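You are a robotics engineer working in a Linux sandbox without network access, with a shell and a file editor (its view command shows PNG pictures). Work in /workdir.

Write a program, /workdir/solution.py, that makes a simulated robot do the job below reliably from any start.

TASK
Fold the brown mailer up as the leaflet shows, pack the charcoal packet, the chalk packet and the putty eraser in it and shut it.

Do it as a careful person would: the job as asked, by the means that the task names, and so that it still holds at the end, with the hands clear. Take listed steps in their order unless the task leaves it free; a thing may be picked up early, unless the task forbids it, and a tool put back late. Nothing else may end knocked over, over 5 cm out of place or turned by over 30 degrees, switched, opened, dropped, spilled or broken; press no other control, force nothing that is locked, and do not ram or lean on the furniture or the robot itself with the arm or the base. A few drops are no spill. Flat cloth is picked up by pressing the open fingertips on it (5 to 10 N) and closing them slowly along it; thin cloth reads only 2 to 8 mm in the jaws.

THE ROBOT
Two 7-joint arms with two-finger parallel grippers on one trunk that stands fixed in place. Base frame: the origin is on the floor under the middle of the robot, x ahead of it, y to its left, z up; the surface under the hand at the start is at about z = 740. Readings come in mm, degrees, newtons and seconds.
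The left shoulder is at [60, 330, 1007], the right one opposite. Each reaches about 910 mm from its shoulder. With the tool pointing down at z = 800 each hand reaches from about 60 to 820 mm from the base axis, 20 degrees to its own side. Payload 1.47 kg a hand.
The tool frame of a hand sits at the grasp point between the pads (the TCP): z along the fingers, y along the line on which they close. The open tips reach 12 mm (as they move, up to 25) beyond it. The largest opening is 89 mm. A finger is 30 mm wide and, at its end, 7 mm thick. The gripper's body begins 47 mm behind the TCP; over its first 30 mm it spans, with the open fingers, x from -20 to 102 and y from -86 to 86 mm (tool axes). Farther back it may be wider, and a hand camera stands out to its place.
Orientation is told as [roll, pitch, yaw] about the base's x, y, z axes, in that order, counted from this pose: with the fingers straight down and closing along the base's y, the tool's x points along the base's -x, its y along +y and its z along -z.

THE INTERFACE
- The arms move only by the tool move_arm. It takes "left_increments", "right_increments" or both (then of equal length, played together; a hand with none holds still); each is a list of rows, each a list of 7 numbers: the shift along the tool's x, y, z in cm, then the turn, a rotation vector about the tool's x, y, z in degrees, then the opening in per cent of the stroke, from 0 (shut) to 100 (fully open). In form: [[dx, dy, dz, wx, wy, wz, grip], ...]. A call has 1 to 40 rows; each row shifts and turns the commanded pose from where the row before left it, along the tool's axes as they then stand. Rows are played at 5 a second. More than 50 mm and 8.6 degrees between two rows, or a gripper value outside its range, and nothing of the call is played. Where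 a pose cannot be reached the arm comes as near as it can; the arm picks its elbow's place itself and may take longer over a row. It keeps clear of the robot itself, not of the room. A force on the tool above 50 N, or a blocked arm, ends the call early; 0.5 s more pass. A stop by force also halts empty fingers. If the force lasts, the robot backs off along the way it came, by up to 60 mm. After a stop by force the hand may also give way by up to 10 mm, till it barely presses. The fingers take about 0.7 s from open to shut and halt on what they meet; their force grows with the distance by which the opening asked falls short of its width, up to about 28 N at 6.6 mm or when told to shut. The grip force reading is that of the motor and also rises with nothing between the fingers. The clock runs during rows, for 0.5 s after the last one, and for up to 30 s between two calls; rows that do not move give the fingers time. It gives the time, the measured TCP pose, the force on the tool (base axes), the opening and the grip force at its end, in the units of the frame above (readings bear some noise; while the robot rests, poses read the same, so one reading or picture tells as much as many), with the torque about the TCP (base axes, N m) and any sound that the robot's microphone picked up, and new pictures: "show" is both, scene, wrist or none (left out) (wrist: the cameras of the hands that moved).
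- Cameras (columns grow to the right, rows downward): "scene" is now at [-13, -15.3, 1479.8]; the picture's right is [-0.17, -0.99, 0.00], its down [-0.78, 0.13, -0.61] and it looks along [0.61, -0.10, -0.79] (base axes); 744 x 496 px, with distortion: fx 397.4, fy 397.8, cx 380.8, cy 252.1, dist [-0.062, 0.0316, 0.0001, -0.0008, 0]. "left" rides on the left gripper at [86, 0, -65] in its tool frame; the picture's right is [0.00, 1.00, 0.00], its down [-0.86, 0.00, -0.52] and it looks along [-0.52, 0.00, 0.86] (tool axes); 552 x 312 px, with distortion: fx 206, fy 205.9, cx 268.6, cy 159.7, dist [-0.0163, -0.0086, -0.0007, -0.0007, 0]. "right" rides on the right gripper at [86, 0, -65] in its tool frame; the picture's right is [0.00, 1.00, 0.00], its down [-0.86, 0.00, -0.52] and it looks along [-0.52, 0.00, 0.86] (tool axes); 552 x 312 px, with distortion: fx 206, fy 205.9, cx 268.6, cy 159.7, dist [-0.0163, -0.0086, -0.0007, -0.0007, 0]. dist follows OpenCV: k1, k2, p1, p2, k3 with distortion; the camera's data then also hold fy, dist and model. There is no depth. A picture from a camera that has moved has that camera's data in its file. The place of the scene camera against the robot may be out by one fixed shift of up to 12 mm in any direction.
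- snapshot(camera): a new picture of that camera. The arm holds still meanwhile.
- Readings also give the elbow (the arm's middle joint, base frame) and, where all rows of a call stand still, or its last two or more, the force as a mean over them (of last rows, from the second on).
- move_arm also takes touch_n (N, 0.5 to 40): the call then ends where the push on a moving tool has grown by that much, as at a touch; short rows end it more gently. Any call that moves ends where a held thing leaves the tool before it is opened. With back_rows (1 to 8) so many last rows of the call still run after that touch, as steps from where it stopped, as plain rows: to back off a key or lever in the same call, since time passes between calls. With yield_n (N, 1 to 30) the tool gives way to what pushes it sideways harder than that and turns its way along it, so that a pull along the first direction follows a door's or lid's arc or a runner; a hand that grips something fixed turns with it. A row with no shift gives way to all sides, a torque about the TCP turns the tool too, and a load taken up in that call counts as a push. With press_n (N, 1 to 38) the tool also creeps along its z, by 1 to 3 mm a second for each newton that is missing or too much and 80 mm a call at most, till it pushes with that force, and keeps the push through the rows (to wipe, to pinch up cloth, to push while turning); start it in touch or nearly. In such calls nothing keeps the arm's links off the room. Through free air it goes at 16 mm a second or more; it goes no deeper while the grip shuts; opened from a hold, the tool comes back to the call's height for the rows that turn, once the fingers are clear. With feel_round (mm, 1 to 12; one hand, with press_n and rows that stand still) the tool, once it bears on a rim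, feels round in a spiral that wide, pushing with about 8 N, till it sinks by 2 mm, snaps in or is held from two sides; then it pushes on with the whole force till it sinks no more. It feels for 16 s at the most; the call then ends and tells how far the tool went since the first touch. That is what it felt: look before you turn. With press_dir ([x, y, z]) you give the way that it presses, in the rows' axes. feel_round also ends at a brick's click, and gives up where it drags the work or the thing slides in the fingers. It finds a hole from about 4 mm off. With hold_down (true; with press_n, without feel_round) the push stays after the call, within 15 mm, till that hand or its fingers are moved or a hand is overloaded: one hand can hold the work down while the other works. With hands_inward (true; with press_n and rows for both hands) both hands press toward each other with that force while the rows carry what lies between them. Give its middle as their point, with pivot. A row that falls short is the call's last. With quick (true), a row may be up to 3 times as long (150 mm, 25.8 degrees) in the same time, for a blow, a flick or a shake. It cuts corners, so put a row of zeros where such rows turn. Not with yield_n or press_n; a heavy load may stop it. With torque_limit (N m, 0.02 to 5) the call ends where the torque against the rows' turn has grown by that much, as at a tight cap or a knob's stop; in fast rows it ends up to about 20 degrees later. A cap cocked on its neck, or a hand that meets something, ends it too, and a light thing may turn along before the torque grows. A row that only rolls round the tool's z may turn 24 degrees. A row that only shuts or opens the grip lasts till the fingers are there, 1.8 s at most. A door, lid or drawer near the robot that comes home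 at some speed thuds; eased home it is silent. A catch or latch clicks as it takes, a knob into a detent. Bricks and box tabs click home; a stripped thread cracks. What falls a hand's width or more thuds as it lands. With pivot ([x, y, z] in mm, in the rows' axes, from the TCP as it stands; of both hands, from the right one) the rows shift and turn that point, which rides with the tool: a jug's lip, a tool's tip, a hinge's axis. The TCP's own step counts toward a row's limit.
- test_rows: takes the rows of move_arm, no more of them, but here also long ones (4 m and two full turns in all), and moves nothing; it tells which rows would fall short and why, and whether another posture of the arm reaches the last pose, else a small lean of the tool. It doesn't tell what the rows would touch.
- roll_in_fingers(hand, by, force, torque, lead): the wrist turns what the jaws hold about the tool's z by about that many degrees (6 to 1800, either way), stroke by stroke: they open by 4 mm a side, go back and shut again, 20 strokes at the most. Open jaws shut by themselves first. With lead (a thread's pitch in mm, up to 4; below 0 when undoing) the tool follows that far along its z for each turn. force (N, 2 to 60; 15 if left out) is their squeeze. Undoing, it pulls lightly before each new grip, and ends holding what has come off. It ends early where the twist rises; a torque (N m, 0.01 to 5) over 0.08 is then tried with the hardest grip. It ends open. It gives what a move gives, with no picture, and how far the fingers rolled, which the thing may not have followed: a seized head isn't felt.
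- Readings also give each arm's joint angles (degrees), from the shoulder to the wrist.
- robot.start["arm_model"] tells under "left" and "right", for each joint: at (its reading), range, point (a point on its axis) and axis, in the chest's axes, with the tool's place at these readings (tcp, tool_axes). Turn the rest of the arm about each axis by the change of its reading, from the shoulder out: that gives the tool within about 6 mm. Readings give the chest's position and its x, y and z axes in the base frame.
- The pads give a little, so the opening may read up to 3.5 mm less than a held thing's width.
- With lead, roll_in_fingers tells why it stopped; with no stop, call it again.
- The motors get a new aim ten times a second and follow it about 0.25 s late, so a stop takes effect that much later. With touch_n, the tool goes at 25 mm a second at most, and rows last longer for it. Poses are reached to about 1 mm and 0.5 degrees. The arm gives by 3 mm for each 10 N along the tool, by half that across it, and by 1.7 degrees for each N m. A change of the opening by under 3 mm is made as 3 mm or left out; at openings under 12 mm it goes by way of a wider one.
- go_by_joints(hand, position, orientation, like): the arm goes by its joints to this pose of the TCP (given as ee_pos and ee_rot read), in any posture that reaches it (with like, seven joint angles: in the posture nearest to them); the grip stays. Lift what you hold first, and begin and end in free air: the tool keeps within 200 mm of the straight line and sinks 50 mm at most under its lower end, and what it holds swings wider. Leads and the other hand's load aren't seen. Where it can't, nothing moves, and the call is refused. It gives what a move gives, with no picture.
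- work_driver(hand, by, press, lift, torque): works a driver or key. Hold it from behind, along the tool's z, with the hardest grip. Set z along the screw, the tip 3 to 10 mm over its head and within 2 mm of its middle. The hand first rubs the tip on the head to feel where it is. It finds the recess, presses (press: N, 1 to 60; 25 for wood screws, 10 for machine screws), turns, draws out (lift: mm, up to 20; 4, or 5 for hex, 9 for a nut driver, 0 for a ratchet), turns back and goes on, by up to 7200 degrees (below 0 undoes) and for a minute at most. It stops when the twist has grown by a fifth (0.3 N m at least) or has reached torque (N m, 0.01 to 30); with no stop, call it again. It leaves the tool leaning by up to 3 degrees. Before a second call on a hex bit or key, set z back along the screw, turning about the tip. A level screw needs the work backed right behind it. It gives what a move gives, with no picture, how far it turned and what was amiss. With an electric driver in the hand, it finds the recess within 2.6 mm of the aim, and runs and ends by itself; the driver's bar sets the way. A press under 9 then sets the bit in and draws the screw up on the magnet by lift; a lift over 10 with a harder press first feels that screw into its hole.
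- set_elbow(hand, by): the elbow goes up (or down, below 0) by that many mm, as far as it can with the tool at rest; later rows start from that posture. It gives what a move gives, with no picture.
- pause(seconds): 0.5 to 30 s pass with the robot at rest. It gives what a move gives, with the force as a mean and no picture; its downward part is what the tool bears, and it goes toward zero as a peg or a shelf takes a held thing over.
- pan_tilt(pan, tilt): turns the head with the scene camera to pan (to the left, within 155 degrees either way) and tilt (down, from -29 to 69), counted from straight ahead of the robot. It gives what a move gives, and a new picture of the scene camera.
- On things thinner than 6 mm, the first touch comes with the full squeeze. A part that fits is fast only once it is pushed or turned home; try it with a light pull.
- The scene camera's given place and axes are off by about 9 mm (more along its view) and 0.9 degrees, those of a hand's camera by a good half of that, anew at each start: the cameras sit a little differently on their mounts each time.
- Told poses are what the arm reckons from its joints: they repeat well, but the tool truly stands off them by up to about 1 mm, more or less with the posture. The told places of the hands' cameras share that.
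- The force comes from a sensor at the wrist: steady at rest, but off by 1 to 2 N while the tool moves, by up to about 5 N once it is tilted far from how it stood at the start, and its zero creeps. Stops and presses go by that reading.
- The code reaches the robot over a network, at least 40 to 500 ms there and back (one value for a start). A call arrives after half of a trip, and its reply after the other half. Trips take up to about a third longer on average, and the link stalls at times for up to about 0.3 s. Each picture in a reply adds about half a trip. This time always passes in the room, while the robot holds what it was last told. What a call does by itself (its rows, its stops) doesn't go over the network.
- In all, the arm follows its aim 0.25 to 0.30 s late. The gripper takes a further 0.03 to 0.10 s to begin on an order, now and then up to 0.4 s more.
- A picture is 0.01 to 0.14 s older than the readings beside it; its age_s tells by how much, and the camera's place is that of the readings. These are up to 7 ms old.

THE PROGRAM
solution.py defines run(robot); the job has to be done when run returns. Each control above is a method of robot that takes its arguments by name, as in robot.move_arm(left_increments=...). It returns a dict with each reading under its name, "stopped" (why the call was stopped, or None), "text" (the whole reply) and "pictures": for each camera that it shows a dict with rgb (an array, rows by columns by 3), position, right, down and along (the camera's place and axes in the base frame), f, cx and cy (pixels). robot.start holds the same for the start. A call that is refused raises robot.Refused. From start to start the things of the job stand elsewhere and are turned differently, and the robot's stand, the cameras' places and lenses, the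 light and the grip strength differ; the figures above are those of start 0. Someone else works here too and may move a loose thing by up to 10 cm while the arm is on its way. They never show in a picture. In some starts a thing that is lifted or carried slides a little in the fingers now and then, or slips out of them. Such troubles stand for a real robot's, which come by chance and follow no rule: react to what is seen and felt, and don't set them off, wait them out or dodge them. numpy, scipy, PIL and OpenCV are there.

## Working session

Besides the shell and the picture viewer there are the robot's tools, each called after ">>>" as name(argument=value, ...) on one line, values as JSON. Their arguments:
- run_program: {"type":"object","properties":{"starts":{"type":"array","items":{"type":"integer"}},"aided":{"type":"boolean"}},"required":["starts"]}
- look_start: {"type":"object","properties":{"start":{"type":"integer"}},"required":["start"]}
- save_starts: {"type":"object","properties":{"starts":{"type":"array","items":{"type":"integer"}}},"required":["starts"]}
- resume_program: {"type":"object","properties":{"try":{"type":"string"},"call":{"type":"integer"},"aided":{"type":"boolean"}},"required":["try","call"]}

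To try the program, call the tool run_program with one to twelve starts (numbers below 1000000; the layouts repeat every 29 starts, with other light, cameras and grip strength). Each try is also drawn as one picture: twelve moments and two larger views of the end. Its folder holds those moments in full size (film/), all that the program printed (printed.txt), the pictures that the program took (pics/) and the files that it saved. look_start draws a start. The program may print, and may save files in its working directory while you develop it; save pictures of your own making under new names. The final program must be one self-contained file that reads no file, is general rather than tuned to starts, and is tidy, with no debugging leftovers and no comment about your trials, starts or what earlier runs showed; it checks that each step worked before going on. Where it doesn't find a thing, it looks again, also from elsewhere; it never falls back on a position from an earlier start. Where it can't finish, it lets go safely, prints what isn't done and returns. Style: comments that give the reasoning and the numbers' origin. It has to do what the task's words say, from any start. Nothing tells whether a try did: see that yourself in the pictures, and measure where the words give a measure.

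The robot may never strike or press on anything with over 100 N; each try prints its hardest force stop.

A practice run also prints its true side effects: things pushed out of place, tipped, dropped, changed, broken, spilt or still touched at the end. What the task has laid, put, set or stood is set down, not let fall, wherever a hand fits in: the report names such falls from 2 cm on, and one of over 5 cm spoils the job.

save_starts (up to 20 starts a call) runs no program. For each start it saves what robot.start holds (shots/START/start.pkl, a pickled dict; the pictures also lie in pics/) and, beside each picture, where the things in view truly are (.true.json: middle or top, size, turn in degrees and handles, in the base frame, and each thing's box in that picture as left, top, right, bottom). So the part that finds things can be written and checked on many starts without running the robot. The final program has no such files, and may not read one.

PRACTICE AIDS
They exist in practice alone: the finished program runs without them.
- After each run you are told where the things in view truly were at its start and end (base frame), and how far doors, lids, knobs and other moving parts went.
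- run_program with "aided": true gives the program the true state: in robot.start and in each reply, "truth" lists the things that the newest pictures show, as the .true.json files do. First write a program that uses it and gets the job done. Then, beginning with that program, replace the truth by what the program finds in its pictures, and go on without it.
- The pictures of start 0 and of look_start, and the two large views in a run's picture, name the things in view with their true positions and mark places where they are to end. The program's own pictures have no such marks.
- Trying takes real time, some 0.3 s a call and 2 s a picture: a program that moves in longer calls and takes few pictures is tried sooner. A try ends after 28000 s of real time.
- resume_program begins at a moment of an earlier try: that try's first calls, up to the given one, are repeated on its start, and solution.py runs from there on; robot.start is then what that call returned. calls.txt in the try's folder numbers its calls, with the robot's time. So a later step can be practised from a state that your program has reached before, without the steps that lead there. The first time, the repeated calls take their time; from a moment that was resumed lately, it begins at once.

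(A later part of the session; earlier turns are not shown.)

View /workdir/runs/108_start2225/film.png

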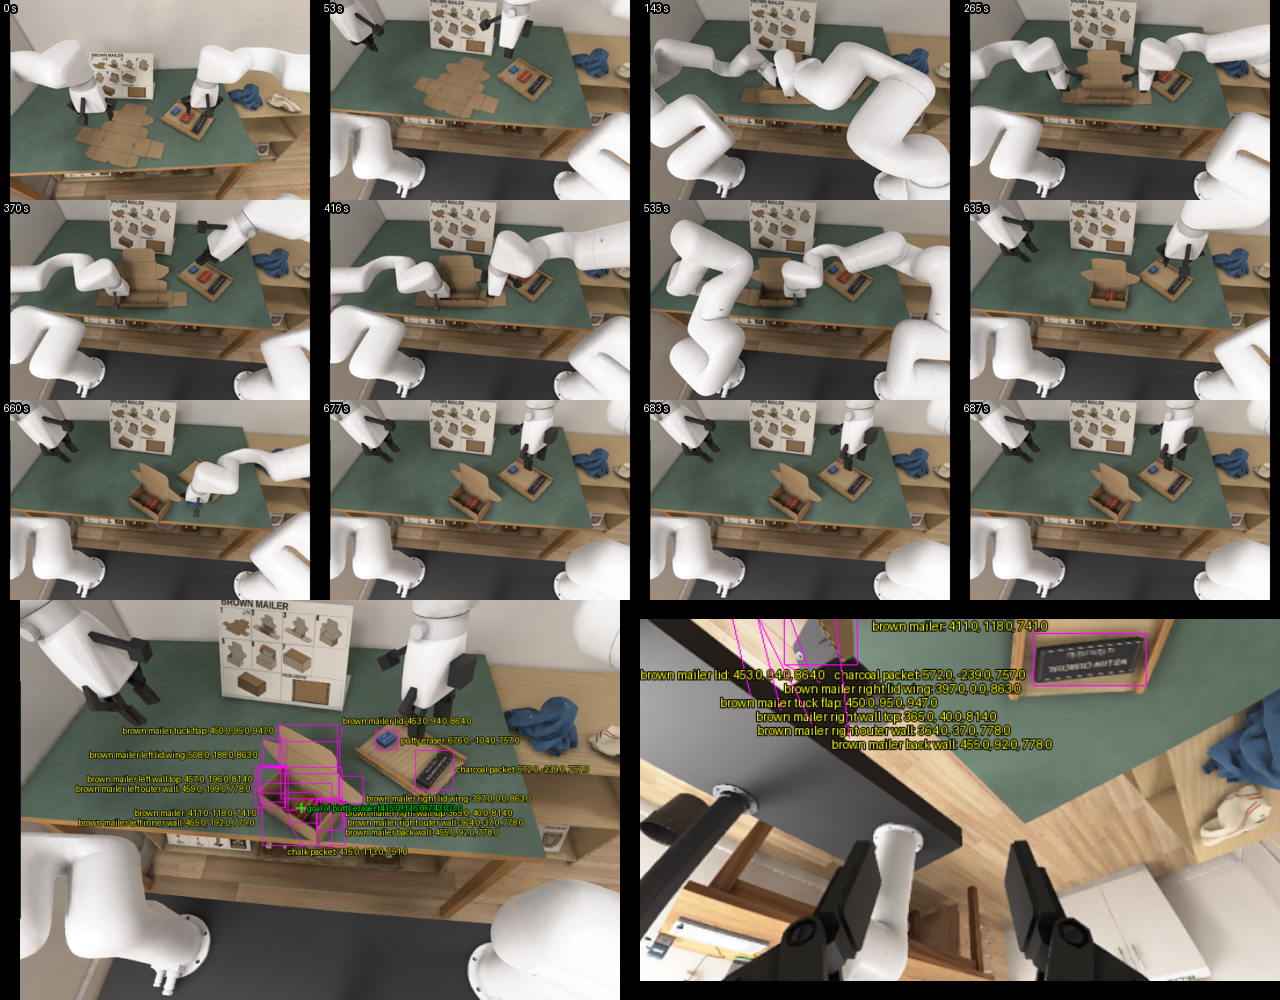

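```bash
cd /workdir && wc -l src/* && cat src/6*
```

```text
   73 src/0_head.py
  113 src/1_mailer.py
  206 src/2_vision.py
  322 src/3_arms.py
  213 src/4_survey.py
  370 src/5_fold.py
  336 src/6_pack.py
  130 src/7_shut.py
   36 src/8_run.py
 1799 total
# -------------------------------------------------------------------- packing
#
# Side by side, the goods would leave no room for the gripper's knuckles, which
# stand 45 mm out from each pad. So they are stacked in the middle, 48 mm high.

# size: along the pads, between the pads, height. colour: as View gives it.
# v, heading: where it goes in the box. The hand has to lean forward, off the upright
# lid: by a tilt against the good where the pads allow that, else by a roll with it.
Good = namedtuple('Good', 'name size colour v heading tilt roll')
GOODS = (Good('chalk packet', (85, 50, 16), (0.84, -0.12), 2, -90, 12, 0),
         Good('putty eraser', (38, 52, 16), (-0.15, 0.44), -9, -90, 12, 0),
         Good('charcoal packet', (135, 42, 16), (0.2, 0.09), -8, 180, 0, 7))
CHARCOAL = GOODS[2]
BACKDROP = ((0, 0), (0.35, -0.15), (0.5, -0.4))  # table; card and board; the board's rails
BOARD = 9.  # how thick the board under the goods is
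CORNERS = np.array([(x, y, z) for x in (-.5, .5) for y in (-.5, .5) for z in (-.5, .5)])

Block = namedtuple('Block', 'centre axes')
Region = namedtuple('Region', 'middle radius foot')  # where to search, and on what height
WITHIN_REACH = Region(SHOULDERS[RIGHT], 800, BOARD)  # of the right hand, pointing down


def corners_of(good, block):
    return block.centre + (CORNERS * good.size) @ block.axes.T


def inside_box(cell, block):
    return (np.abs(cell.mailer.from_base(block.centre)[:2]) < (88, 52)).all()


def by_the_box(cell, block):
    """Whether a wall or a wing stands where the hand (170 by 100 mm) would come down on it."""
    edges = (edge_points(cell.mailer, slice(None), EDGE_PLACE) - block.centre) @ block.axes
    return inside_box(cell, block) or (np.abs(edges[:, :2]) < (50, 85)).all(1).any()


def hull(view, points):
    return cv2.convexHull(view.project(points).astype(np.float32))[:, 0]


def likeness(cell, view, good):
    """From 1 where a pixel has this good's colour to -1 where it has another; 0 if it is hidden."""
    def distance(colour):
        return np.hypot(view.red - colour[0], view.blue - colour[1])

    others = [*BACKDROP, *(other.colour for other in GOODS if other is not good)]
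    margin = np.min([distance(colour) for colour in others], axis=0) - distance(good.colour)
    score = np.clip(margin / 0.1, -1, 1).astype(np.float32)
    if good is CHARCOAL:  # white has the same hue; the packet is darker than the table
        green = view.rgb[..., 1]
        score = np.minimum(score, np.clip((1.15 - green / np.median(green[view.table])) / 0.2, -1, 1))
    # Closed over the print; blur against the brighter board takes a pixel off the rim.
    score = cv2.erode(cv2.dilate(score, disc(4)), disc(3))
    position, axes = view.camera()
    hiding = [hull(view, part) for hand in cell.hands.values() for part in hand.dark_parts()
              if ((part - position) @ axes[:, 2]).min() > 20]
    score[cv2.dilate(fill(score.shape, hiding), disc(2)) > 0] = 0
    return score


def search_good(cell, view, good, region):
    """The place on the table at which a patch of the good's size and colour stands out most."""
    (middle, radius, foot), room, height = region, cell.room, good.size[2]
    near = np.linalg.norm(room.chart.points[..., :2] - middle[:2], axis=2) < radius
    patch = Chart((0, 0, 0), np.full(2, 90), room.chart.pitch)
    evidence = sample(likeness(cell, view, good), view.project(room.chart.points + UP * (foot + height)))
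    best, best_score = None, -np.inf
    for yaw in range(0, 180, 10):
        outline = corners_of(good, Block(0, rz(yaw)))[[0, 2, 6, 4]]
        inside = fill(patch.points.shape[:2], [patch.cells(outline)])
        ring = cv2.dilate(inside, disc(3)) - inside
        scores = cv2.filter2D(evidence, -1, inside / inside.sum() - ring / ring.sum())
        _, score, _, (column, row) = cv2.minMaxLoc(scores, (near & (room.from_edge > 0)).astype(np.uint8))
        if score > best_score:
            best, best_score = Block(room.chart.points[row, column] + UP * (foot + height / 2), rz(yaw)), score
    return best


def fit_good(cell, view, good, guess, free):
    """Move the guess till its silhouette holds most of the good's colour. free numbers
    what may change: 0 to 2 the shifts along its own axes, 3 to 5 the turns about them.
    Gives None unless the silhouette is mostly of that colour in the end, and what is round it is not."""
    score = likeness(cell, view, good)
    if by_the_box(cell, guess):  # the walls may hide a part of it
        walls = [view.project(face) for face, name in zip(cell.mailer.faces()[::2], PANELS)
                 if name in ('front', ('outer', RIGHT), ('outer', LEFT))]
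        score[(fill(score.shape, walls) > 0) & (score < 0)] = 0
    running = np.cumsum(score, 1)

    def moved(values):
        change = np.zeros(6)
        change[list(free)] = values
        change[2] = max(change[2], TABLE + good.size[2] / 2 - guess.centre[2])  # not through the table
        return Block(guess.centre + guess.axes @ change[:3],
                     guess.axes @ Rotation.from_rotvec(change[3:], degrees=True).as_matrix())

    def content(values, margin=0):
        """By Green's theorem, a sum over an area is that of the rows' running sums along its rim."""
        corners = hull(view, corners_of(good._replace(size=np.add(good.size, margin)), moved(values)))
        sides = np.roll(corners, -1, 0) - corners
        rim = corners[:, None] + sides[:, None] * np.linspace(0.01, 0.99, 50)[:, None] - (0.5, 0)
        rim[..., 0] = rim[..., 0].clip(0, running.shape[1] - 1)
        return sample(running, rim).mean(1) @ sides[:, 1]

    def improved(values):
        for spread in (8, 3):
            simplex = values + spread * np.vstack([np.zeros(len(free)), np.eye(len(free))])
            values = minimize(lambda v: -content(v), values, method='Nelder-Mead',
                              options=dict(initial_simplex=simplex, xatol=0.1, fatol=np.inf)).x
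        return values

    # The eraser is nearly square, so a guess at its heading may be a quarter turn out.
    values = max((improved(np.equal(free, 5) * quarter) for quarter in (0., 90.)), key=content)
    block = moved(values)
    area = cv2.contourArea(hull(view, corners_of(good, block)))
    near = np.linalg.norm(block.centre - guess.centre) < 60
    return block if near and content(values) > max(0.4 * area, content(values, (20, 20, 0))) else None


def see_good(cell, good, camera, region=WITHIN_REACH):
    """Where the good lies, or None. Only a hand's camera is near enough to tell its height, by its size."""
    view = cell.view(camera)
    return fit_good(cell, view, good, search_good(cell, view, good, region),
                    (0, 1, 5) if camera == 'scene' else (0, 1, 2, 5))


def peek(cell, good):
    """The head cannot see the floor of the box, so the left hand looks straight down into it."""
    hand = cell.hands[LEFT]
    way = [hand.pose(tip, lean(0, 20, 180), 50) for tip in ((170, -55, 200), (0, -32, 140))]
    hand.prepare(*way)
    hand.go(*way)
    block = see_good(cell, good, 'left', Region(cell.mailer.origin, 180, stack_under(good)))
    hand.withdraw((170, -25, 60))
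    return block


def find_good(cell, good, with_head):
    """Look for it from the head, then in the box, then with the right hand elsewhere over the table."""
    def from_the_head():
        return see_good(cell, good, 'scene') if with_head else None

    block = from_the_head()
    if not block or by_the_box(cell, block):
        block = peek(cell, good) or block
    for spot in ((300, -520), (520, -280), (350, -100)):
        if not block:
            cell.hands[RIGHT].swing(Pose(np.array([*spot, TABLE + 330]), TOOL_DOWN, WIDE))
            block = from_the_head() or see_good(cell, good, 'right')
    if not block:
        raise Trouble('it is not to be seen')
    return block


def straddle(good, block, height, slack=0.):
    """The pose in which the fingers stand round the block, slack mm wider than it,
    with their lowest corner this high over its foot."""
    axes, opening = block.axes @ lean(0, good.tilt, 0), good.size[1] + slack
    tip = block.centre + UP * (height - good.size[2] / 2 + 12 * np.sin(np.radians(good.tilt)))
    return Pose(tip - axes[:, 2] * tip_reach(opening), axes, opening)


def turned_like(block, other):
    """A block looks the same after half a turn: give it the heading nearer to the other's."""
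    return block if block.axes[:, 0] @ other.axes[:, 0] > 0 else Block(block.centre, block.axes @ rz(180))


def stack_under(good):
    return CARD + sum(other.size[2] for other in GOODS[:GOODS.index(good)])


def berth(cell, good):
    """The good in its place on the stack."""
    return Block(cell.mailer.to_base((0, good.v, stack_under(good) + good.size[2] / 2)),
                 rz(cell.mailer.yaw + good.heading))


def aloft(cell, good, u=0., w=95.):
    """The good carried with its foot at the height w, 7 mm further from the lid than it ends."""
    return Block(cell.mailer.to_base((u, good.v - 7, w + good.size[2] / 2)),
                 rz(cell.mailer.yaw) @ rx(good.roll) @ rz(good.heading))


def lies_right(cell, good, block, leeway=0):
    """Under the next good's middle, and clear of where the wings and the tuck come down.
    With a leeway of 4, any place in the box will do: they may yet push it aside."""
    u, v, _ = cell.mailer.from_base(corners_of(good, block)).T
    return (inside_box(cell, block)
            and np.linalg.norm((block.centre - berth(cell, good).centre)[:2]) < 14 + 22 * leeway
            and np.abs(u).max() < 74 + leeway ** 2 and v.min() > -45 - leeway ** 2 / 2)


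def rise(hand):
    """Straight up, till the fingers are above the box's rim."""
    return hand.shifted((0, 0, max(100 - hand.tip()[2], 0)))


def leave_box(hand):
    hand.withdraw((0, -30, 50), (max(200 - hand.tip()[0], 0), -30, 70))  # before the wing


def nudge(cell, good, block, goal):
    """Where the fingers cannot get round a good, they move it toward the goal (u, v) shut."""
    hand, holder = cell.hands[RIGHT], cell.hands[LEFT]
    u, v, _ = cell.mailer.from_base(block.centre)
    end = cell.mailer.from_base(corners_of(good, block))[:, 0].max()
    on_rim = inside_box(cell, block) and end > 95
    on_floor = inside_box(cell, block) and not on_rim

    def at(u, v, w, hand=hand):
        """The hand leans off the nearest wall and off the lid."""
        tilt = -u / 4 if on_floor and hand is not holder else 30
        return hand.pose((u, v, w), ry(tilt) @ rx(12) @ down(-90), 0, (7, 0, 0))

    spot = (end + 30 if on_rim else u, min(v, 6) if on_floor else v)
    way = [hand.shifted((max(200 - u, 0), -30, 20), at(*spot, 140)), at(*spot, 140), at(*spot, 82)]
    hand.prepare(*way, at(*spot, 10), at(*goal, 10))
    hand.go(*way)
    if on_rim:  # pushed by its upper end, it slides in
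        hand.go(at(65, v, 82), step=5)
    else:  # pressed on its top, it follows the fingers
        hand.go(at(*spot, 10), step=3, touch_n=3)
        if on_floor:  # and so would the box, unless its left wall is held down
            on_wall = [at(*tip, holder) for tip in ((170, -40, 170), (88, -15, 105), (88, -15, 78))]
            holder.prepare(*on_wall)
            hold(holder, on_wall, 12)
        hand.go(at(goal[0], goal[1] + spot[1] - v, hand.tip()[2]), step=4,
                press_n=5, press_dir=(-UP @ hand.aim.axes).tolist())
    hand.go(rise(hand), step=15, exact=False)
    if on_floor:
        holder.release()
        leave_box(holder)
    leave_box(hand)


def pick_up(cell, good, block, slack):
    """Gives where the good lay."""
    hand = cell.hands[RIGHT]

    def path(block):
        return [straddle(good, block, 110, 20), straddle(good, block, 0),
                straddle(good, aloft(cell, good), 0), straddle(good, berth(cell, good), 0)]

    block = min((block, Block(block.centre, block.axes @ rz(180))), key=lambda option: hand.effort(path(option)))
    hand.prepare(*path(block))
    # It may be moved while the hand comes, so it is looked at again from each height.
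    for height, limit in ((170, 120), (110, 120), (45, 12)):
        hand.go(straddle(good, block, height, 20), exact=height < 100)  # high up, the reach is shorter
        seen = see_good(cell, good, 'right')
        if not seen or np.linalg.norm((seen.centre - block.centre)[:2]) > limit or by_the_box(cell, seen):
            raise Trouble('it has moved')
        block = turned_like(seen, block)
    hand.go(straddle(good, block, 30, slack), step=10)
    hand.go(straddle(good, block, -10, slack), step=4, touch_n=4)
    if hand.measured().position[2] > straddle(good, block, 9, slack).position[2]:
        raise Trouble('the fingers do not get down beside it')
    hand.go(hand.shifted((0, 0, 1.5 + 0.15 * slack)))  # closing lengthens the fingers
    # 3 mm under its width the pads hold it firmly (6 to 20 N), and do not crush it.
    if not -2 < hand.grip(good.size[1] - 3) - good.size[1] < 4:
        raise Trouble('it is not between the fingers')
    return block


def holding_at(good, block, height=0.):
    return straddle(good, block, height + 2, -3)


def set_down(cell, good, origin):
    """Carry the good from its origin into the box, and lower it till it touches."""
    hand = cell.hands[RIGHT]
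    # It stays low until it has to pass over the wall.
    hand.go(holding_at(good, origin, 28), holding_at(good, aloft(cell, good, 230, 37)), step=25, holding=True)
    look(cell)
    for _ in range(3):
        hand.go(rise(hand), holding_at(good, aloft(cell, good)), step=25, holding=True)
        # It may have slid or swung between the pads.
        held = fit_good(cell, cell.view('right'), good, aloft(cell, good), (0, 1, 2, 4))
        if not held:
            raise Trouble('it is not in the hand')
        hangs = hand.tip()[2] - cell.mailer.from_base(corners_of(good, held))[:, 2].min()
        hand.go(hand.shifted((0, good.v, 98) - cell.mailer.from_base(held.centre)), step=8, holding=True)
        hand.go(hand.shifted((0, 0, stack_under(good) - 110)), step=4, touch_n=4, holding=True)
        if hand.tip()[2] - hangs < stack_under(good) + 16:  # any higher, it has met a wall's rim
            return
    raise Trouble('it does not go into the box')


def put_back(cell, good, origin):
    """Set a good that is still held down where it lay."""
    hand = cell.hands[RIGHT]
    hand.go(rise(hand), holding_at(good, aloft(cell, good, 230)), holding_at(good, origin, 40),
            step=25, exact=False)
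    hand.go(holding_at(good, origin, -10), step=4, touch_n=4, exact=False)


def carry_in(cell, good, block, slack):
    """Tells whether the good is seen in its place afterwards."""
    hand = cell.hands[RIGHT]
    origin = pick_up(cell, good, block, slack)
    try:
        set_down(cell, good, origin)
    except Trouble:
        hand.sync()
        if hand.reading('grip_width') > good.size[1] - 2:
            put_back(cell, good, origin)
        raise
    hand.grip(good.size[1] + 6)
    hand.go(rise(hand), step=15, exact=False)
    block = fit_good(cell, cell.view('right'), good, berth(cell, good), (0, 1, 5))
    leave_box(hand)
    return block and lies_right(cell, good, block)


def pack_good(cell, good):
    leeway = 0
    for attempt in range(9):
        look(cell)
        block = find_good(cell, good, with_head=attempt % 3 < 2)
        if lies_right(cell, good, block, leeway):
            return
        try:
            if inside_box(cell, block):
                leeway += 1
                nudge(cell, good, block, (0, good.v))
            elif by_the_box(cell, block):
                nudge(cell, good, block, (215, -20))  # the side flap lay there, so it is free
            elif attempt in (3, 6):  # it may lie too far away, or a neighbour leave no room for a finger
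                aside = block.centre + 20 * (-1) ** attempt * block.axes[:, 1] - (15, 0, 0)
                nudge(cell, good, block, cell.mailer.from_base(aside)[:2])
            elif carry_in(cell, good, block, slack=(9, 9, 5)[attempt % 3]):
                return
        except Trouble as trouble:
            print(f'The {good.name}: {trouble}. Trying again.')
            cell.let_go()
    raise Trouble('it is not in its place in the box')
```

```bash
cd /workdir && ls runs/108_start2225/pics | grep png | sed -n '150,400p' | tr '\n' ' '; ls runs/108_start2225/film; sed -n 325,375p runs/108_start2225/calls.txt | tr '\n' ';'; cat src/3_arms.py
```

```text
426_scene.png 427_right.png 428_left.png 429_scene.png 430_right.png 431_left.png 432_scene.png 433_right.png 434_left.png 437_scene.png 438_right.png 439_left.png 440_scene.png 441_right.png 442_left.png 443_scene.png 444_right.png 445_left.png 00_0s.png
01_53s.png
02_143s.png
03_265s.png
04_370s.png
05_416s.png
06_535s.png
07_635s.png
08_660s.png
09_677s.png
10_683s.png
11_687s.png
325 592.4 s move_arm;326 595.4 s go_by_joints;327 595.5 s snapshot;328 598.4 s move_arm;329 601.3 s go_by_joints;330 601.4 s test_rows;331 604.0 s move_arm;332 604.0 s snapshot;333 605.4 s move_arm;334 605.5 s snapshot;335 607.1 s move_arm;336 607.2 s snapshot;337 608.4 s move_arm;338 611.0 s move_arm;339 612.0 s move_arm;340 613.6 s move_arm;341 616.4 s move_arm;342 616.5 s snapshot;343 616.7 s snapshot;344 616.9 s snapshot;345 620.1 s move_arm;346 620.2 s snapshot;347 621.3 s move_arm;348 626.7 s move_arm;349 628.1 s move_arm;350 630.1 s move_arm;351 630.2 s snapshot;352 633.8 s move_arm;353 635.2 s move_arm;354 635.3 s snapshot;355 635.5 s snapshot;356 635.7 s snapshot;357 635.9 s snapshot;358 638.0 s move_arm;359 641.1 s go_by_joints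;360 641.2 s test_rows;361 644.3 s move_arm;362 644.4 s snapshot;363 645.8 s move_arm;364 645.9 s snapshot;365 647.4 s move_arm;366 647.5 s snapshot;367 648.9 s move_arm;368 651.1 s move_arm;369 652.0 s move_arm;370 653.4 s move_arm;371 657.9 s move_arm;372 658.0 s snapshot;373 658.1 s snapshot;374 658.3 s snapshot;375 658.7 s snapshot;# ------------------------------------------------------------------- the arms

Pose = namedtuple('Pose', 'position axes opening')  # of the TCP, in the base frame
WIDE = 88.9  # the largest opening
ELBOW = 45   # swung this far outward from its highest place, the elbow hides nothing and meets nothing


def tip_reach(opening):
    """How far the fingertips lie beyond the TCP. The fingers swing on links of
    55 mm, which gives the stated 12 mm when open and 25 mm at most."""
    return np.sqrt(55 ** 2 - (opening / 2 - 9) ** 2) - 29.9


class Chain:
    """One arm's joints (in radians), to choose a posture before a stroke.

    The last joint cannot turn past 175 degrees, and most strokes run close to
    that stop. So the elbow has to be placed for the whole stroke beforehand."""

    def __init__(self, start, name, side):
        model = start['arm_model'][name]
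        chest, middle = np.array(start['chest axes']).T, np.array(start['chest position'])
        self.side = side
        self.zero, self.limits = np.radians(model['at']), np.radians(model['range'])
        self.points = np.array(model['point']) @ chest.T + middle
        self.axes = np.array(model['axis']) @ chest.T
        self.axes /= np.linalg.norm(self.axes, axis=1, keepdims=True)
        self.skews = np.array([skew(axis) for axis in self.axes])
        self.tcp, self.tool = chest @ model['tcp'] + middle, chest @ np.array(model['tool_axes']).T

    def forward(self, joints):
        """The tool's place and axes, and each joint's place and axis."""
        change = (joints - self.zero)[:, None, None]
        turns = np.eye(3) + np.sin(change) * self.skews + (1 - np.cos(change)) * self.skews @ self.skews
        rot, shift, points, axes = np.eye(3), np.zeros(3), np.empty((7, 3)), np.empty((7, 3))
        for i in range(7):
            points[i], axes[i] = rot @ self.points[i] + shift, rot @ self.axes[i]
            rot = rot @ turns[i]
            shift = points[i] - rot @ self.points[i]
        return rot @ self.tcp + shift, rot @ self.tool, points, axes

    def solve(self, pose, joints):
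        """The joints for a pose, by the shortest way from those given (or None)."""
        for _ in range(30):
            position, tool, points, axes = self.forward(joints)
            # 300 mm count as one radian.
            miss = np.r_[(pose.position - position) / 300, np.radians(rotation_vector(pose.axes @ tool.T))]
            if np.abs(miss).max() < 2e-3:
                return joints
            slopes = np.vstack([np.cross(axes, position - points).T / 300, axes.T])
            step = slopes.T @ np.linalg.solve(slopes @ slopes.T + 1e-3 * np.eye(6), miss)
            joints = joints + step * min(1, 0.5 / np.abs(step).max())
        return None

    def strain(self, joints, outward):
        """Least with the elbow swung this many degrees outward from its highest
        place, the joints far from their stops, and shoulder and wrist bent."""
        _, _, points, _ = self.forward(joints)
        line = points[4] - points[0]
        line /= np.linalg.norm(line)
        elbow, up = points[3] - points[0], UP - line * line[2]
        swivel = np.degrees(np.arctan2(elbow @ np.cross(line, up) * self.side, elbow @ up))
        room = np.degrees(np.minimum(joints - self.limits[:, 0], self.limits[:, 1] - joints))
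        shoulder, wrist = np.degrees(joints[[1, 5]])
        return (((swivel - outward) / 25) ** 2 + (np.maximum(35 - room, 0) ** 2).sum() / 200
                + (max(20 - shoulder, 0) / 20) ** 2 + (max(25 - wrist, 0) / 20) ** 2
                + 100 * (room.min() < 1))

    def postures(self, path, now, outward):
        """Costs and postures for the path's first pose, the easiest for the whole path first."""
        seeds = np.random.default_rng(0).uniform((-110, 15, -120, 50, -120, 30, -175),
                                                 (110, 90, 120, 140, 120, 130, 175), (60, 7))
        found = []
        for seed in np.radians(seeds):
            first = self.solve(path[0], seed)
            if first is None:
                continue
            first = np.radians(wrap(np.degrees(first)))
            if any(np.abs(first - other).max() < 0.15 for _, other in found):
                continue
            joints, worst = first, self.strain(first, outward)
            for pose in path[1:]:
                joints = self.solve(pose, joints) if worst < 100 else None
                if joints is None:
                    worst += 50
                    break
                worst = max(worst, self.strain(joints, outward))
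            found.append((worst + 0.05 * np.abs(first - now).sum(), first))
        found.sort(key=lambda entry: entry[0])
        return [(cost, np.degrees(joints)) for cost, joints in found if cost < found[0][0] + 12]


class Hand:
    """One hand. It takes places in the mailer's frame, mirrored if it is the left."""

    def __init__(self, cell, side):
        self.cell, self.side = cell, side
        self.name = 'right' if side == RIGHT else 'left'
        self.mirror = np.array([side, 1., 1.])
        self.chain = Chain(cell.robot.start, self.name, side)
        self.aim = self.measured()  # the commanded pose, from which the next rows count
        self.posture = self.reading('joint angles')  # in which the present stroke began
        self.shunned = []  # postures in which a stroke fell short; others are tried first

    def reading(self, name):
        return np.array(self.cell.reply[f'{self.name}_{name}'], float)

    def measured(self):
        axes = Rotation.from_euler('xyz', self.reading('ee_rot'), degrees=True).as_matrix()
        return Pose(self.reading('ee_pos'), axes @ TOOL_DOWN, float(self.reading('grip_width')))

    def sync(self):
        """Count from where the tool is, after it has been pushed off its aim."""
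        self.aim = self.measured()._replace(opening=self.aim.opening)

    def pose(self, tip, axes, opening=0., point=(0, 0, 0), frame=None):
        """The pose that brings a point of the fingers (in the tool's axes, from
        the middle between the tips) to the place tip."""
        frame = frame or self.cell.mailer
        flip = np.array([1, self.side, 1])  # keeps the mirrored axes right-handed
        axes = rz(frame.yaw) @ (self.mirror[:, None] * axes * flip)
        lever = np.multiply(point, flip) + (0, 0, tip_reach(opening))
        return Pose(frame.to_base(self.mirror * tip) - axes @ lever, axes, opening)

    def tip(self):
        position, axes, opening = self.measured()
        return self.mirror * self.cell.mailer.from_base(position + axes[:, 2] * tip_reach(opening))

    def dark_parts(self):
        """The corners of a wedge round each finger with its links, and round
        the camera with its strut, in the base frame."""
        position, axes, opening = self.measured()
        tip = tip_reach(opening)
        fingers = [[(x, side * (opening / 2 + y), z) for x in (-15, 15)
                    for y, z in ((0, tip), (8, tip), (0, -45), (46, -30), (46, -45))] for side in (1, -1)]
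        camera = [(x, y, z) for y in (-16, 16)
                  for x, z in ((30, -125), (30, -100), (78, -58), (106, -70), (96, -98))]
        return [position + np.array(part) @ axes.T for part in (*fingers, camera)]

    def force(self):
        return self.mirror * (self.reading('contact_force') @ rz(self.cell.mailer.yaw))

    def pinches(self):
        """Fingers shut on nothing read a force too, but no width; the card is 3 thick."""
        return self.reading('grip_force') > 3 and self.reading('grip_width') > 1.5

    def presses(self):
        return self.force()[2] > 8

    def shifted(self, shift, pose=None):
        pose = pose or self.aim
        return pose._replace(position=pose.position + rz(self.cell.mailer.yaw) @ (self.mirror * shift))

    def counts(self, way, step, degrees=8):
        """How many rows each leg of the way needs."""
        return [int(np.ceil(max(1, np.linalg.norm(b.position - a.position) / step - 1e-6,
                                np.linalg.norm(rotation_vector(a.axes.T @ b.axes)) / degrees - 1e-6)))
                for a, b in zip([self.aim, *way], way)]

    def rows(self, way, counts):
        rows = []
        for a, b, count in zip([self.aim, *way], way, counts):
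            spin = rotation_vector(a.axes.T @ b.axes) / count
            for i in range(count):
                axes = a.axes @ Rotation.from_rotvec(spin * i, degrees=True).as_matrix()
                opening = a.opening + (b.opening - a.opening) * (i + 1) / count
                rows.append([float(x) for x in (*(b.position - a.position) @ axes / count / 10, *spin,
                                                np.clip(opening / WIDE * 100, 0, 100))])
        return rows

    def go(self, *way, step=30, **options):
        """Straight lines through the poses, at 5 * step mm a second."""
        return self.cell.move({self: way}, step, **options)

    def grip(self, opening):
        """Set the fingers; the two further rows give them time."""
        self.go(*[self.aim._replace(opening=opening)] * 3)
        return float(self.reading('grip_width'))

    def press(self, newtons):
        """Push straight down and keep pushing. Sideways strain would later drag
        the card along, so the aim gives way to it (the arm yields 0.7 mm per N)."""
        options = dict(press_n=newtons, hold_down=True, press_dir=(-UP @ self.aim.axes).tolist())
        self.go(*[self.aim] * 6, **options)
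        for _ in range(2):
            sideways = self.force() * (1, 1, 0)
            if np.linalg.norm(sideways) > 2.5:
                self.go(*[self.shifted(0.7 * sideways)] * 4, **options)

    def release(self):
        """End a push. Under 30 N the aim lies up to 20 mm below the tool, hence the long way up."""
        self.go(self.shifted((0, 0, 35)), step=10)
        self.sync()

    def resting(self, axes, opening):
        """Room to turn the hand any way: beside the mailer, and so high that a swing
        by the joints, which may sink by 50 mm, clears the raised lid (240) and the leaflet (265)."""
        x, y, z = self.cell.mailer.origin
        tip = np.array([np.clip(x - 40, 380, 440), y - 260 * self.side, z + 320])
        return Pose(tip - axes[:, 2] * tip_reach(opening), axes, opening)

    def withdraw(self, *shifts):
        """Leave the card by these shifts from where the hand is, then go to rest."""
        self.sync()
        if shifts:
            self.go(*map(self.shifted, shifts), step=20, exact=False)
        self.go(self.resting(self.aim.axes, self.aim.opening), step=45, exact=False)

    def let_go(self):
        """Get free of whatever the hand presses or pinches: open, and back out along the fingers."""
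        for _ in range(3):
            if self.pinches():
                self.grip(min(self.reading('grip_width') + 15, WIDE))
        if self.presses():
            self.release()
        self.sync()
        if self.tip()[0] < 230 or self.tip()[2] < 150:
            behind = self.aim.position - 110 * self.aim.axes[:, 2]
            self.go(self.aim._replace(position=behind), step=15, exact=False)
        self.withdraw()

    def postures(self, path, outward=ELBOW):
        return self.chain.postures(path, np.radians(self.reading('joint angles')), outward)

    def effort(self, path):
        return min([cost for cost, _ in self.postures(path)], default=np.inf)

    def swing(self, pose, path=(), outward=ELBOW):
        """Go to a pose in free air by the joints, in a posture that suits the path after it."""
        if abs(pose.opening - self.aim.opening) > 1:
            self.grip(pose.opening)
        turn_angles = Rotation.from_matrix(pose.axes @ TOOL_DOWN).as_euler('xyz', degrees=True)
        choice = [joints for _, joints in self.postures([pose, *path], outward)[:5]]
        choice.sort(key=lambda joints: any(np.abs(joints - poor).max() < 20 for poor in self.shunned))
        for self.posture in choice:
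            try:
                self.cell.call('go_by_joints', hand=self.name, position=pose.position.tolist(),
                               orientation=turn_angles.tolist(), like=self.posture.tolist())
            except Trouble:
                continue
            self.sync()
            if not path or self.gets_through(path):
                return
        raise Trouble(f'the {self.name} arm finds no posture for its next stroke')

    def gets_through(self, path):
        rows = {f'{self.name}_increments': self.rows(path, [1] * len(path))}
        return 'every row is in reach' in self.cell.ask('test_rows', **rows)['text']

    def prepare(self, *path, outward=ELBOW):
        """Turn the resting hand for a stroke through these poses."""
        self.swing(self.resting(path[0].axes, path[0].opening), path, outward)


class Cell:
    """The robot, its latest readings, and what it knows of its cameras and the mailer."""

    def __init__(self, robot):
        self.robot, self.reply = robot, robot.start
        self.hands = {side: Hand(self, side) for side in (RIGHT, LEFT)}
        self.errors = {camera: np.zeros(6) for camera in ('scene', 'right', 'left')}
        self.mailer = None
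        self.room = None
        self.clicks = 0

    def ask(self, control, **arguments):
        try:
            return getattr(self.robot, control)(**arguments)
        except self.robot.Refused as refusal:
            raise Trouble(f'{control} was refused: {refusal}') from refusal

    def call(self, control, **arguments):
        """Use a control that gives new readings."""
        self.reply = self.ask(control, **arguments)
        self.clicks += bool(re.search(r'heard:.*click', self.reply['text']))
        return self.reply

    def wait(self, seconds):
        self.call('pause', seconds=seconds)

    def let_go(self):
        """The hand that holds the box leaves last, or the other might carry it off."""
        for hand in sorted(self.hands.values(), key=lambda hand: hand.pinches() or hand.presses()):
            with suppress(Trouble):
                hand.let_go()

    def view(self, camera):
        return View(self.ask('snapshot', camera=camera)['pictures'][camera], self.errors[camera])

    def move(self, ways, step=30, exact=True, holding=False, **options):
        """Move one hand, or both in step. exact: the poses have to be reached.
        holding: something is carried, so that its loss ends the move."""
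        while True:
            counts = np.max([hand.counts(way, step) for hand, way in ways.items()], axis=0)
            rows = {hand: hand.rows(way, counts) for hand, way in ways.items()}
            for first in range(0, counts.sum(), 40):  # a call takes 40 rows
                reply = self.call('move_arm', **options, **{
                    f'{hand.name}_increments': rows[hand][first:first + 40] for hand in ways})
                stop, short = reply['stopped'] or '', 'out of reach' in reply['text']
                if stop or short:
                    break
            row = re.search(r'stopped in row (\d+)', reply['text'])
            done = min(first + (int(row[1]) if row else 40), counts.sum())
            for hand, way in ways.items():
                hand.aim = way[-1]._replace(opening=rows[hand][done - 1][6] / 100 * WIDE)
                if stop or short or 'press_n' in options:
                    hand.sync()
            if 'left the tool' not in stop:
                break
            if holding:
                raise Trouble('it has slipped out of the fingers')
            # Card that springs off a finger ends a call as a lost thing does: go on.
            leg = np.searchsorted(np.cumsum(counts), done)
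            ways = {hand: way[leg:] for hand, way in ways.items()}
        if stop and 'as was asked' not in stop:  # a touch that was asked for is no trouble
            raise Trouble(stop)
        if short and exact:
            for hand in ways:
                hand.shunned.append(hand.posture)
            raise Trouble('a pose was out of reach')
```

```bash
cd /workdir && cat src/4_survey.py src/8_run.py src/1_mailer.py
```

```text
# ---------------------------------------------- finding and placing the mailer

TABLE = 740.  # the stated height of the table
SHOULDERS = {LEFT: (60, 330), RIGHT: (60, -330)}  # as stated
# How far a camera may sit off its stated place (mm) and axes (degrees), as stated.
UNSURE = {'scene': (12, 0.7), 'right': (4, 0.5), 'left': (4, 0.5)}


def mismatch(view, mailer):
    """The share of the mailer's silhouette in which the picture shows table.
    A hand in the way does not count, as it is not green."""
    inside = cv2.erode(view.silhouette(mailer), disc(2)) > 0
    return view.table[inside].mean() if inside.any() else 0.


def agrees(fit, views):
    return fit.count >= 40 and fit.spread < 0.8 and mismatch(views[0], fit.mailers[0]) < 0.04


def look(cell, creases=None, cameras=('scene', 'right', 'left')):
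    """Bring the mailer's place up to date, and these creases (name: how unsure)."""
    for _ in range(3):
        views = [cell.view(camera) for camera in cameras]
        fit = fit_mailers([(cell.mailer, views)], creases)
        if not agrees(fit, views):
            # Somebody may have moved it, by up to 10 cm.
            guess = search_mailer(views[0], cell.mailer, 140, np.arange(-45, 46, 3))
            fit = fit_mailers([(guess, views)], creases)
        if agrees(fit, views):
            cell.mailer = fit.mailers[0]
            return fit
    raise Trouble('the mailer is not where or as it should be')


def gauge(cell, name, angles, creases=None):
    """Of these angles for a crease, the one at which the silhouettes hold most card and least
    table. Wood looks like card, so card counts only with bare table behind it. The first
    angle is the one aimed at; another has to be better by more than blur could make it."""
    views = [cell.view(camera) for camera in ('scene', 'right', 'left')]
    evidence = [view.card * cell.room.is_bare(view.ground(TABLE)) - view.table for view in views]
    # The stroke may have shifted the mailer; the edges of its other panels tell by how much.
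    cell.mailer.angles[name] = angles[0]
    cell.mailer = fit_mailers([(cell.mailer, views)], creases).mailers[0]

    def content(angle):
        trial = Mailer(cell.mailer.origin, cell.mailer.yaw, {**cell.mailer.angles, name: angle})
        pixels = sum((view.silhouette(trial) * score).sum() for view, score in zip(views, evidence))
        return pixels + 40 * (angle == angles[0])

    cell.mailer.angles[name] = max(angles, key=content)
    return cell.mailer.angles[name]


def find_blank(cell):
    """Search the table for the flat blank; turn the head further if it is not there."""
    for pan in (5, 30, -20):
        cell.call('pan_tilt', pan=pan, tilt=58)
        view = cell.view('scene')
        anywhere = Mailer((*(rz(pan) @ (430, 100, 0))[:2], TABLE), 0)
        guess = search_mailer(view, anywhere, 400, np.arange(0, 360, 4))
        view.error[:] = 0
        fit = fit_mailers([(guess, [view])], errors=[(view.error, UNSURE['scene'])])
        if agrees(fit, [view]):
            cell.mailer = fit.mailers[0]
            cell.mailer.yaw = wrap(cell.mailer.yaw)
            return view
    raise Trouble('no flat mailer in sight')


def calibrate(cell):
    """Learn how the three cameras really sit, with the blank as the target: a
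    hand camera's error turns with the hand, the blank does not. Gives the scene views."""
    x, y, z = cell.mailer.origin
    frame = Mailer((np.clip(x, 380, 470), np.clip(y, 60, 220), z), -90)
    views, scenes = [], []
    for tip, camera in (((135, 50, 150), 90), ((135, -30, 130), -90), ((190, -20, 190), 0)):
        for hand in cell.hands.values():
            hand.swing(hand.pose(tip, down(camera), WIDE, frame=frame))
        views += [cell.view(hand.name) for hand in cell.hands.values()]
        scenes.append(cell.view('scene'))
    for error in cell.errors.values():
        error[:] = 0
    # Until then the scene camera may be 35 mm out, so the hands' cameras go first.
    guess = search_mailer(views[-1], cell.mailer, 140, np.arange(-45, 46, 3))
    errors = [(cell.errors[camera], unsure) for camera, unsure in UNSURE.items()]
    guess = fit_mailers([(guess, views)], errors=errors[1:], reaches=(14, 10, 6, 3)).mailers[0]
    fit = fit_mailers([(guess, views + scenes)], errors=errors, reaches=(14, 10, 6, 3, 2, 2))
    cell.mailer = fit.mailers[0]
    if fit.spread > 0.5 or max(mismatch(view, cell.mailer) for view in views + scenes) > 0.04:
        raise Trouble('the pictures of the blank do not agree')
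    return scenes


class Room:
    """How far each place on the table is from its edge and from the things on it."""

    def __init__(self, views, mailer):
        self.chart = Chart((550, 150, mailer.origin[2]), np.array([450, 750]), 4)
        # Free is what any picture shows as table or blank; the arms moved in between.
        free = np.any([self.chart.warp(view, view.table | (view.silhouette(mailer) > 0)) > 0.5
                       for view in views], axis=0).astype(np.uint8)
        free = cv2.morphologyEx(free, cv2.MORPH_CLOSE, disc(2))
        green = np.any([self.chart.warp(view, view.table) > 0.5 for view in views], axis=0)
        green = cv2.morphologyEx(green.astype(np.uint8), cv2.MORPH_OPEN, disc(4))
        _, labels, stats, _ = cv2.connectedComponentsWithStats(green)
        top = (labels > 0) & (stats[labels, cv2.CC_STAT_AREA] > stats[1:, cv2.CC_STAT_AREA].max() / 5)
        top = fill(free.shape, [cv2.convexHull(cv2.findNonZero(top.astype(np.uint8)))[:, 0]])
        things = cv2.morphologyEx(cv2.erode(top, disc(3)) & (1 - free), cv2.MORPH_OPEN, disc(3))
        self.from_edge, self.from_things = (self.depth(mask) for mask in (top, 1 - things))

    def depth(self, mask):
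        inside, outside = (cv2.distanceTransform(m, cv2.DIST_L2, 5) for m in (mask, 1 - mask))
        return (inside - outside) * self.chart.pitch

    def is_bare(self, points):
        bare = np.minimum(self.from_edge, self.from_things) > 12
        return sample(bare, self.chart.cells(points).clip(-9, 9e3))

    @staticmethod
    def spots(places, points):
        """For each place (x, y, yaw) of the mailer, where these points (u, v) of it lie."""
        angles = np.radians(places[:, 2:])
        spots = places[:, :1] + 1j * places[:, 1:2] + np.exp(1j * angles) * (np.array(points) @ (1, 1j))
        return np.stack([spots.real, spots.imag], -1)

    def least(self, distances, places, points):
        columns, rows = np.round(self.chart.cells(self.spots(places, points))).astype(int).T
        return distances[rows.clip(0, len(distances) - 1), columns.clip(0, distances.shape[1] - 1)].min(0)

    def best_place(self, wish, on_table, clear, wrists):
        """The place nearest the wish (x, y) that has the points on_table on the table, the
        points clear 15 mm from other things, and the wrists 195 mm from the left shoulder,
        which the arms keep away from. A missing mm weighs 10 of distance."""
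        places = np.stack(np.meshgrid(np.arange(300, 560, 5.), np.arange(0, 340, 5.),
                                      np.arange(-110, -69, 5.)), -1).reshape(-1, 3)
        from_shoulder = np.linalg.norm(self.spots(places, wrists) - SHOULDERS[LEFT], axis=2).min(1)
        cost = (np.linalg.norm((places - (*wish, -90)) * (3, 1, 8), axis=1)
                + 10 * np.maximum(8 - self.least(self.from_edge, places, on_table), 0)
                + 10 * np.maximum(15 - self.least(self.from_things, places, clear), 0)
                + 10 * np.maximum(195 - from_shoulder, 0))
        return places[cost.argmin()]

    def route(self, start, end, outline):
        """Places from start to end, by the one detour that best keeps the outline off other things."""
        detours = np.stack(np.meshgrid(np.arange(-80, 81, 20.), np.arange(-80, 81, 20.),
                                       np.array([-0.4, 0, 0.4]) * (end - start)[2]), -1).reshape(-1, 3)
        share = np.linspace(0, 1, 9)[1:, None]
        routes = start + share * (end - start) + (1 - np.abs(2 * share - 1)) * detours[:, None]
        gaps = self.least(self.from_things, routes.reshape(-1, 3), outline).reshape(len(routes), -1)
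        cost = np.linalg.norm(detours, axis=1) + 5 * np.maximum(12 - gaps, 0).sum(1)
        return routes[cost.argmin()]


def outline_of(mailer):
    """The rim of the panels that lie flat, as points (u, v)."""
    points = mailer.from_base(edge_points(mailer, slice(None), EDGE_PLACE))
    return points[points[:, 2] < 25, :2][::3]


def slide(cell, target, spot, creases=None):
    """Drag the mailer to the target (x, y, yaw) under two fingertips, pressed on
    its side flaps at u = +-spot: they grip the card better than the table does.
    It lags behind them, hence several pulls; the strokes allow for what is left."""
    hands = cell.hands.values()
    # Close to the robot, an upright hand would fold its arm too tightly.
    axes = lean(90, np.interp(min(cell.mailer.origin[0], target[0]), (300, 420), (18, 0)), 180)

    def here():
        return np.array([*cell.mailer.origin[:2], cell.mailer.yaw])

    def over(hand, w, place=None):
        x, y, yaw = here() if place is None else place
        return hand.pose((spot, 0, w), axes, frame=Mailer((x, y, cell.mailer.origin[2]), yaw))

    def arrived():
        return np.linalg.norm((here() - target) * (1, 1, 3)) < 10

    if arrived():
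        return
    for hand in hands:
        hand.prepare(over(hand, 110), over(hand, CARD), over(hand, CARD, target), over(hand, 110, target))
    cell.move({hand: [over(hand, 110), over(hand, 50)] for hand in hands})
    look(cell, creases)
    for _ in range(4):
        route = cell.room.route(here(), target, outline_of(cell.mailer))
        cell.move({hand: [over(hand, 50), over(hand, CARD + 3)] for hand in hands}, 10)
        cell.move({hand: [hand.aim] * 6 for hand in hands}, press_n=8)
        cell.move({hand: [over(hand, hand.tip()[2], place) for place in route] for hand in hands},
                  8, press_n=8)
        cell.mailer.origin[:2], cell.mailer.yaw = target[:2], target[2]
        cell.move({hand: [over(hand, 50)] for hand in hands}, 10)
        look(cell, creases)
        for hand in hands:
            hand.sync()
        if arrived():
            break
    for hand in hands:
        hand.withdraw((0, 0, 60))


def survey(cell):
    """Clear the view, find the blank, calibrate on it and lay it square to the robot."""
    for hand in cell.hands.values():
        hand.swing(Pose(np.array([380., 60 - 480 * hand.side, TABLE + 260]), down(0), WIDE))
    scenes = [find_blank(cell), *calibrate(cell)]
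    cell.room = Room(scenes, cell.mailer)
    outline = outline_of(cell.mailer)
    # A fingertip has to stand before the front wall, and a hand has to pass behind the tuck.
    target = cell.room.best_place((450, 120), [*outline, (30, -142)],
                                  [*outline, *((u, 305) for u in range(-200, 81, 40))], [(30, -225)])
    slide(cell, target, 130)


# -------------------------------------------------------------------- the job

# Each step begins and ends with both hands free, and may be done a second time.
STEPS = (('laying the blank square', survey),
         ('the front wall', fold_front_wall),
         ('the back wall', fold_back_wall),
         ('making room', make_room),
         ('the left ears', fold_left_ears),
         ('the right end', fold_right_end),
         ('the left end', fold_left_end),
         *((f'packing the {good.name}', partial(pack_good, good=good)) for good in GOODS),
         ('the tuck', fold_tuck),
         ('the left wing', partial(fold_wing, side=LEFT)),
         ('the right wing', partial(fold_wing, side=RIGHT)),
         ('shutting the lid', shut_lid))


def accomplish(cell, what, step):
    for _ in range(3):
        try:
            step(cell)
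            return True
        except (Trouble, ValueError, cv2.error) as trouble:  # the last two: a picture with nothing to fit
            print(f'Trouble with {what}: {trouble}.')
            if cell.room:  # before that, no hand has come near anything
                cell.let_go()
    return False


def run(robot):
    cell = Cell(robot)
    for number, (what, step) in enumerate(STEPS):
        if not accomplish(cell, what, step):
            print(f'Not done: {", ".join(what for what, _ in STEPS[number:])}.')
            return
    print('The mailer is folded, packed and shut.')
# ----------------------------------------------------------------- the mailer

CARD = 3.0        # thickness of the card; the creases run in its middle plane
HALF_DEPTH = 51.5  # from the middle of the base to the front and back creases

Panel = namedtuple('Panel', 'parent hinge axis outline')


def rectangle(u0, u1, v0, v1):
    return [(u0, v0), (u1, v0), (u1, v1), (u0, v1)]


def cut_pattern():
    """The flat blank, measured in hand-camera pictures. Panels that come in
    pairs are named (name, side). A crease's angle is 0 when flat, 90 when folded."""
    panels = {
        'base': Panel(None, None, None, rectangle(-93.2, 93.2, -51.5, 51.5)),
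        'front': Panel('base', (0, -51.5), (-1, 0, 0), rectangle(-89.9, 89.9, -124.3, -51.5)),
        'back': Panel('base', (0, 51.5), (1, 0, 0), rectangle(-89.9, 89.9, 51.5, 124.5)),
        'lid': Panel('back', (0, 124.5), (1, 0, 0), rectangle(-82, 82, 124.5, 224)),
        'tuck': Panel('lid', (0, 224), (1, 0, 0),
                      [(-78, 224), (78, 224), (78, 276), (64, 291), (-64, 291), (-78, 276)])}
    ear = [(89.9, 54.8), (138, 54.8), (138, 107), (114, 122.6), (89.9, 122.6)]
    wing = [(82, 128.8), (103, 132.7), (118, 141), (133, 154), (147, 171), (147, 196), (82, 217)]
    for side in (RIGHT, LEFT):
        for name, parent, hinge, outline in (
                ('back ear', 'back', 89.9, ear),
                ('front ear', 'front', 89.9, [(u, -v) for u, v in ear]),
                ('wing', 'lid', 82, wing),
                ('outer', 'base', 93.2, rectangle(93.2, 166.3, -53.2, 53.2)),
                ('top', ('outer', side), 166.3, rectangle(166.3, 173, -49.7, 49.7)),
                ('inner', ('top', side), 173,
                 [(173, -49.7), (243.6, -46), (243.6, 46), (173, 49.7)])):
            panels[name, side] = Panel(parent, (side * hinge, 0), (0, -side, 0),
                                       [(side * u, v) for u, v in outline])
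    return panels


PANELS = cut_pattern()


def panel_frames(angles):
    """For each panel, the turn and shift from the flat blank to where it is folded."""
    frames = {'base': (np.eye(3), np.zeros(3))}
    for name, panel in PANELS.items():
        if panel.parent:
            rot, shift = frames[panel.parent]
            if angles.get(name):
                fold = turn(panel.axis, angles[name])
                hinge = np.array([*panel.hinge, CARD / 2])
                rot, shift = rot @ fold, shift + rot @ (hinge - fold @ hinge)
            frames[name] = rot, shift
    return frames


def on(angles, name, u, v, w=0.):
    """Where the point (u, v, w) of the flat blank gets to with that panel.
    w = 0 is the face that lay on the table, the outside of the box."""
    rot, shift = panel_frames(angles)[name]
    return rot @ (u, v, w) + shift


class Mailer:
    """What is known of the mailer: its place, its heading and its creases' angles."""

    def __init__(self, origin, yaw, angles=None):
        self.origin, self.yaw = np.array(origin, float), yaw
        self.angles = dict(angles or {})

    def copy(self):
        return Mailer(self.origin, self.yaw, self.angles)

    def to_base(self, points):
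        return self.origin + np.asarray(points, float) @ rz(self.yaw).T

    def from_base(self, points):
        return (np.asarray(points, float) - self.origin) @ rz(self.yaw)

    def frames(self):
        """The panels' turns and shifts into the robot's base frame, stacked."""
        rots, shifts = zip(*panel_frames(self.angles).values())
        return rz(self.yaw) @ np.array(rots), self.to_base(shifts)

    def faces(self):
        """The corners of both faces of every panel, in the base frame."""
        return [np.array([(u, v, w) for u, v in panel.outline]) @ rot.T + shift
                for panel, rot, shift in zip(PANELS.values(), *self.frames())
                for w in (0, CARD)]


def edge_samples():
    """Points every 7 mm along the panels' edges: panel number, place, direction."""
    numbers, places, directions = [], [], []
    for number, panel in enumerate(PANELS.values()):
        corners = np.array([(u, v, 0.) for u, v in panel.outline])
        for a, b in zip(corners, np.roll(corners, -1, 0)):
            length = np.linalg.norm(b - a)
            # Corners are blurred in a picture, so the last 5 mm are left out.
            for along in np.arange(5, length - 4.9, 7):
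                numbers.append(number)
                places.append(a + (b - a) * along / length)
                directions.append((b - a) / length)
    return np.array(numbers), np.array(places), np.array(directions)


EDGE_PANEL, EDGE_PLACE, EDGE_DIRECTION = edge_samples()


def edge_points(mailer, which, places):
    rots, shifts = mailer.frames()
    return np.einsum('nij,nj->ni', rots[EDGE_PANEL[which]], places) + shifts[EDGE_PANEL[which]]
```

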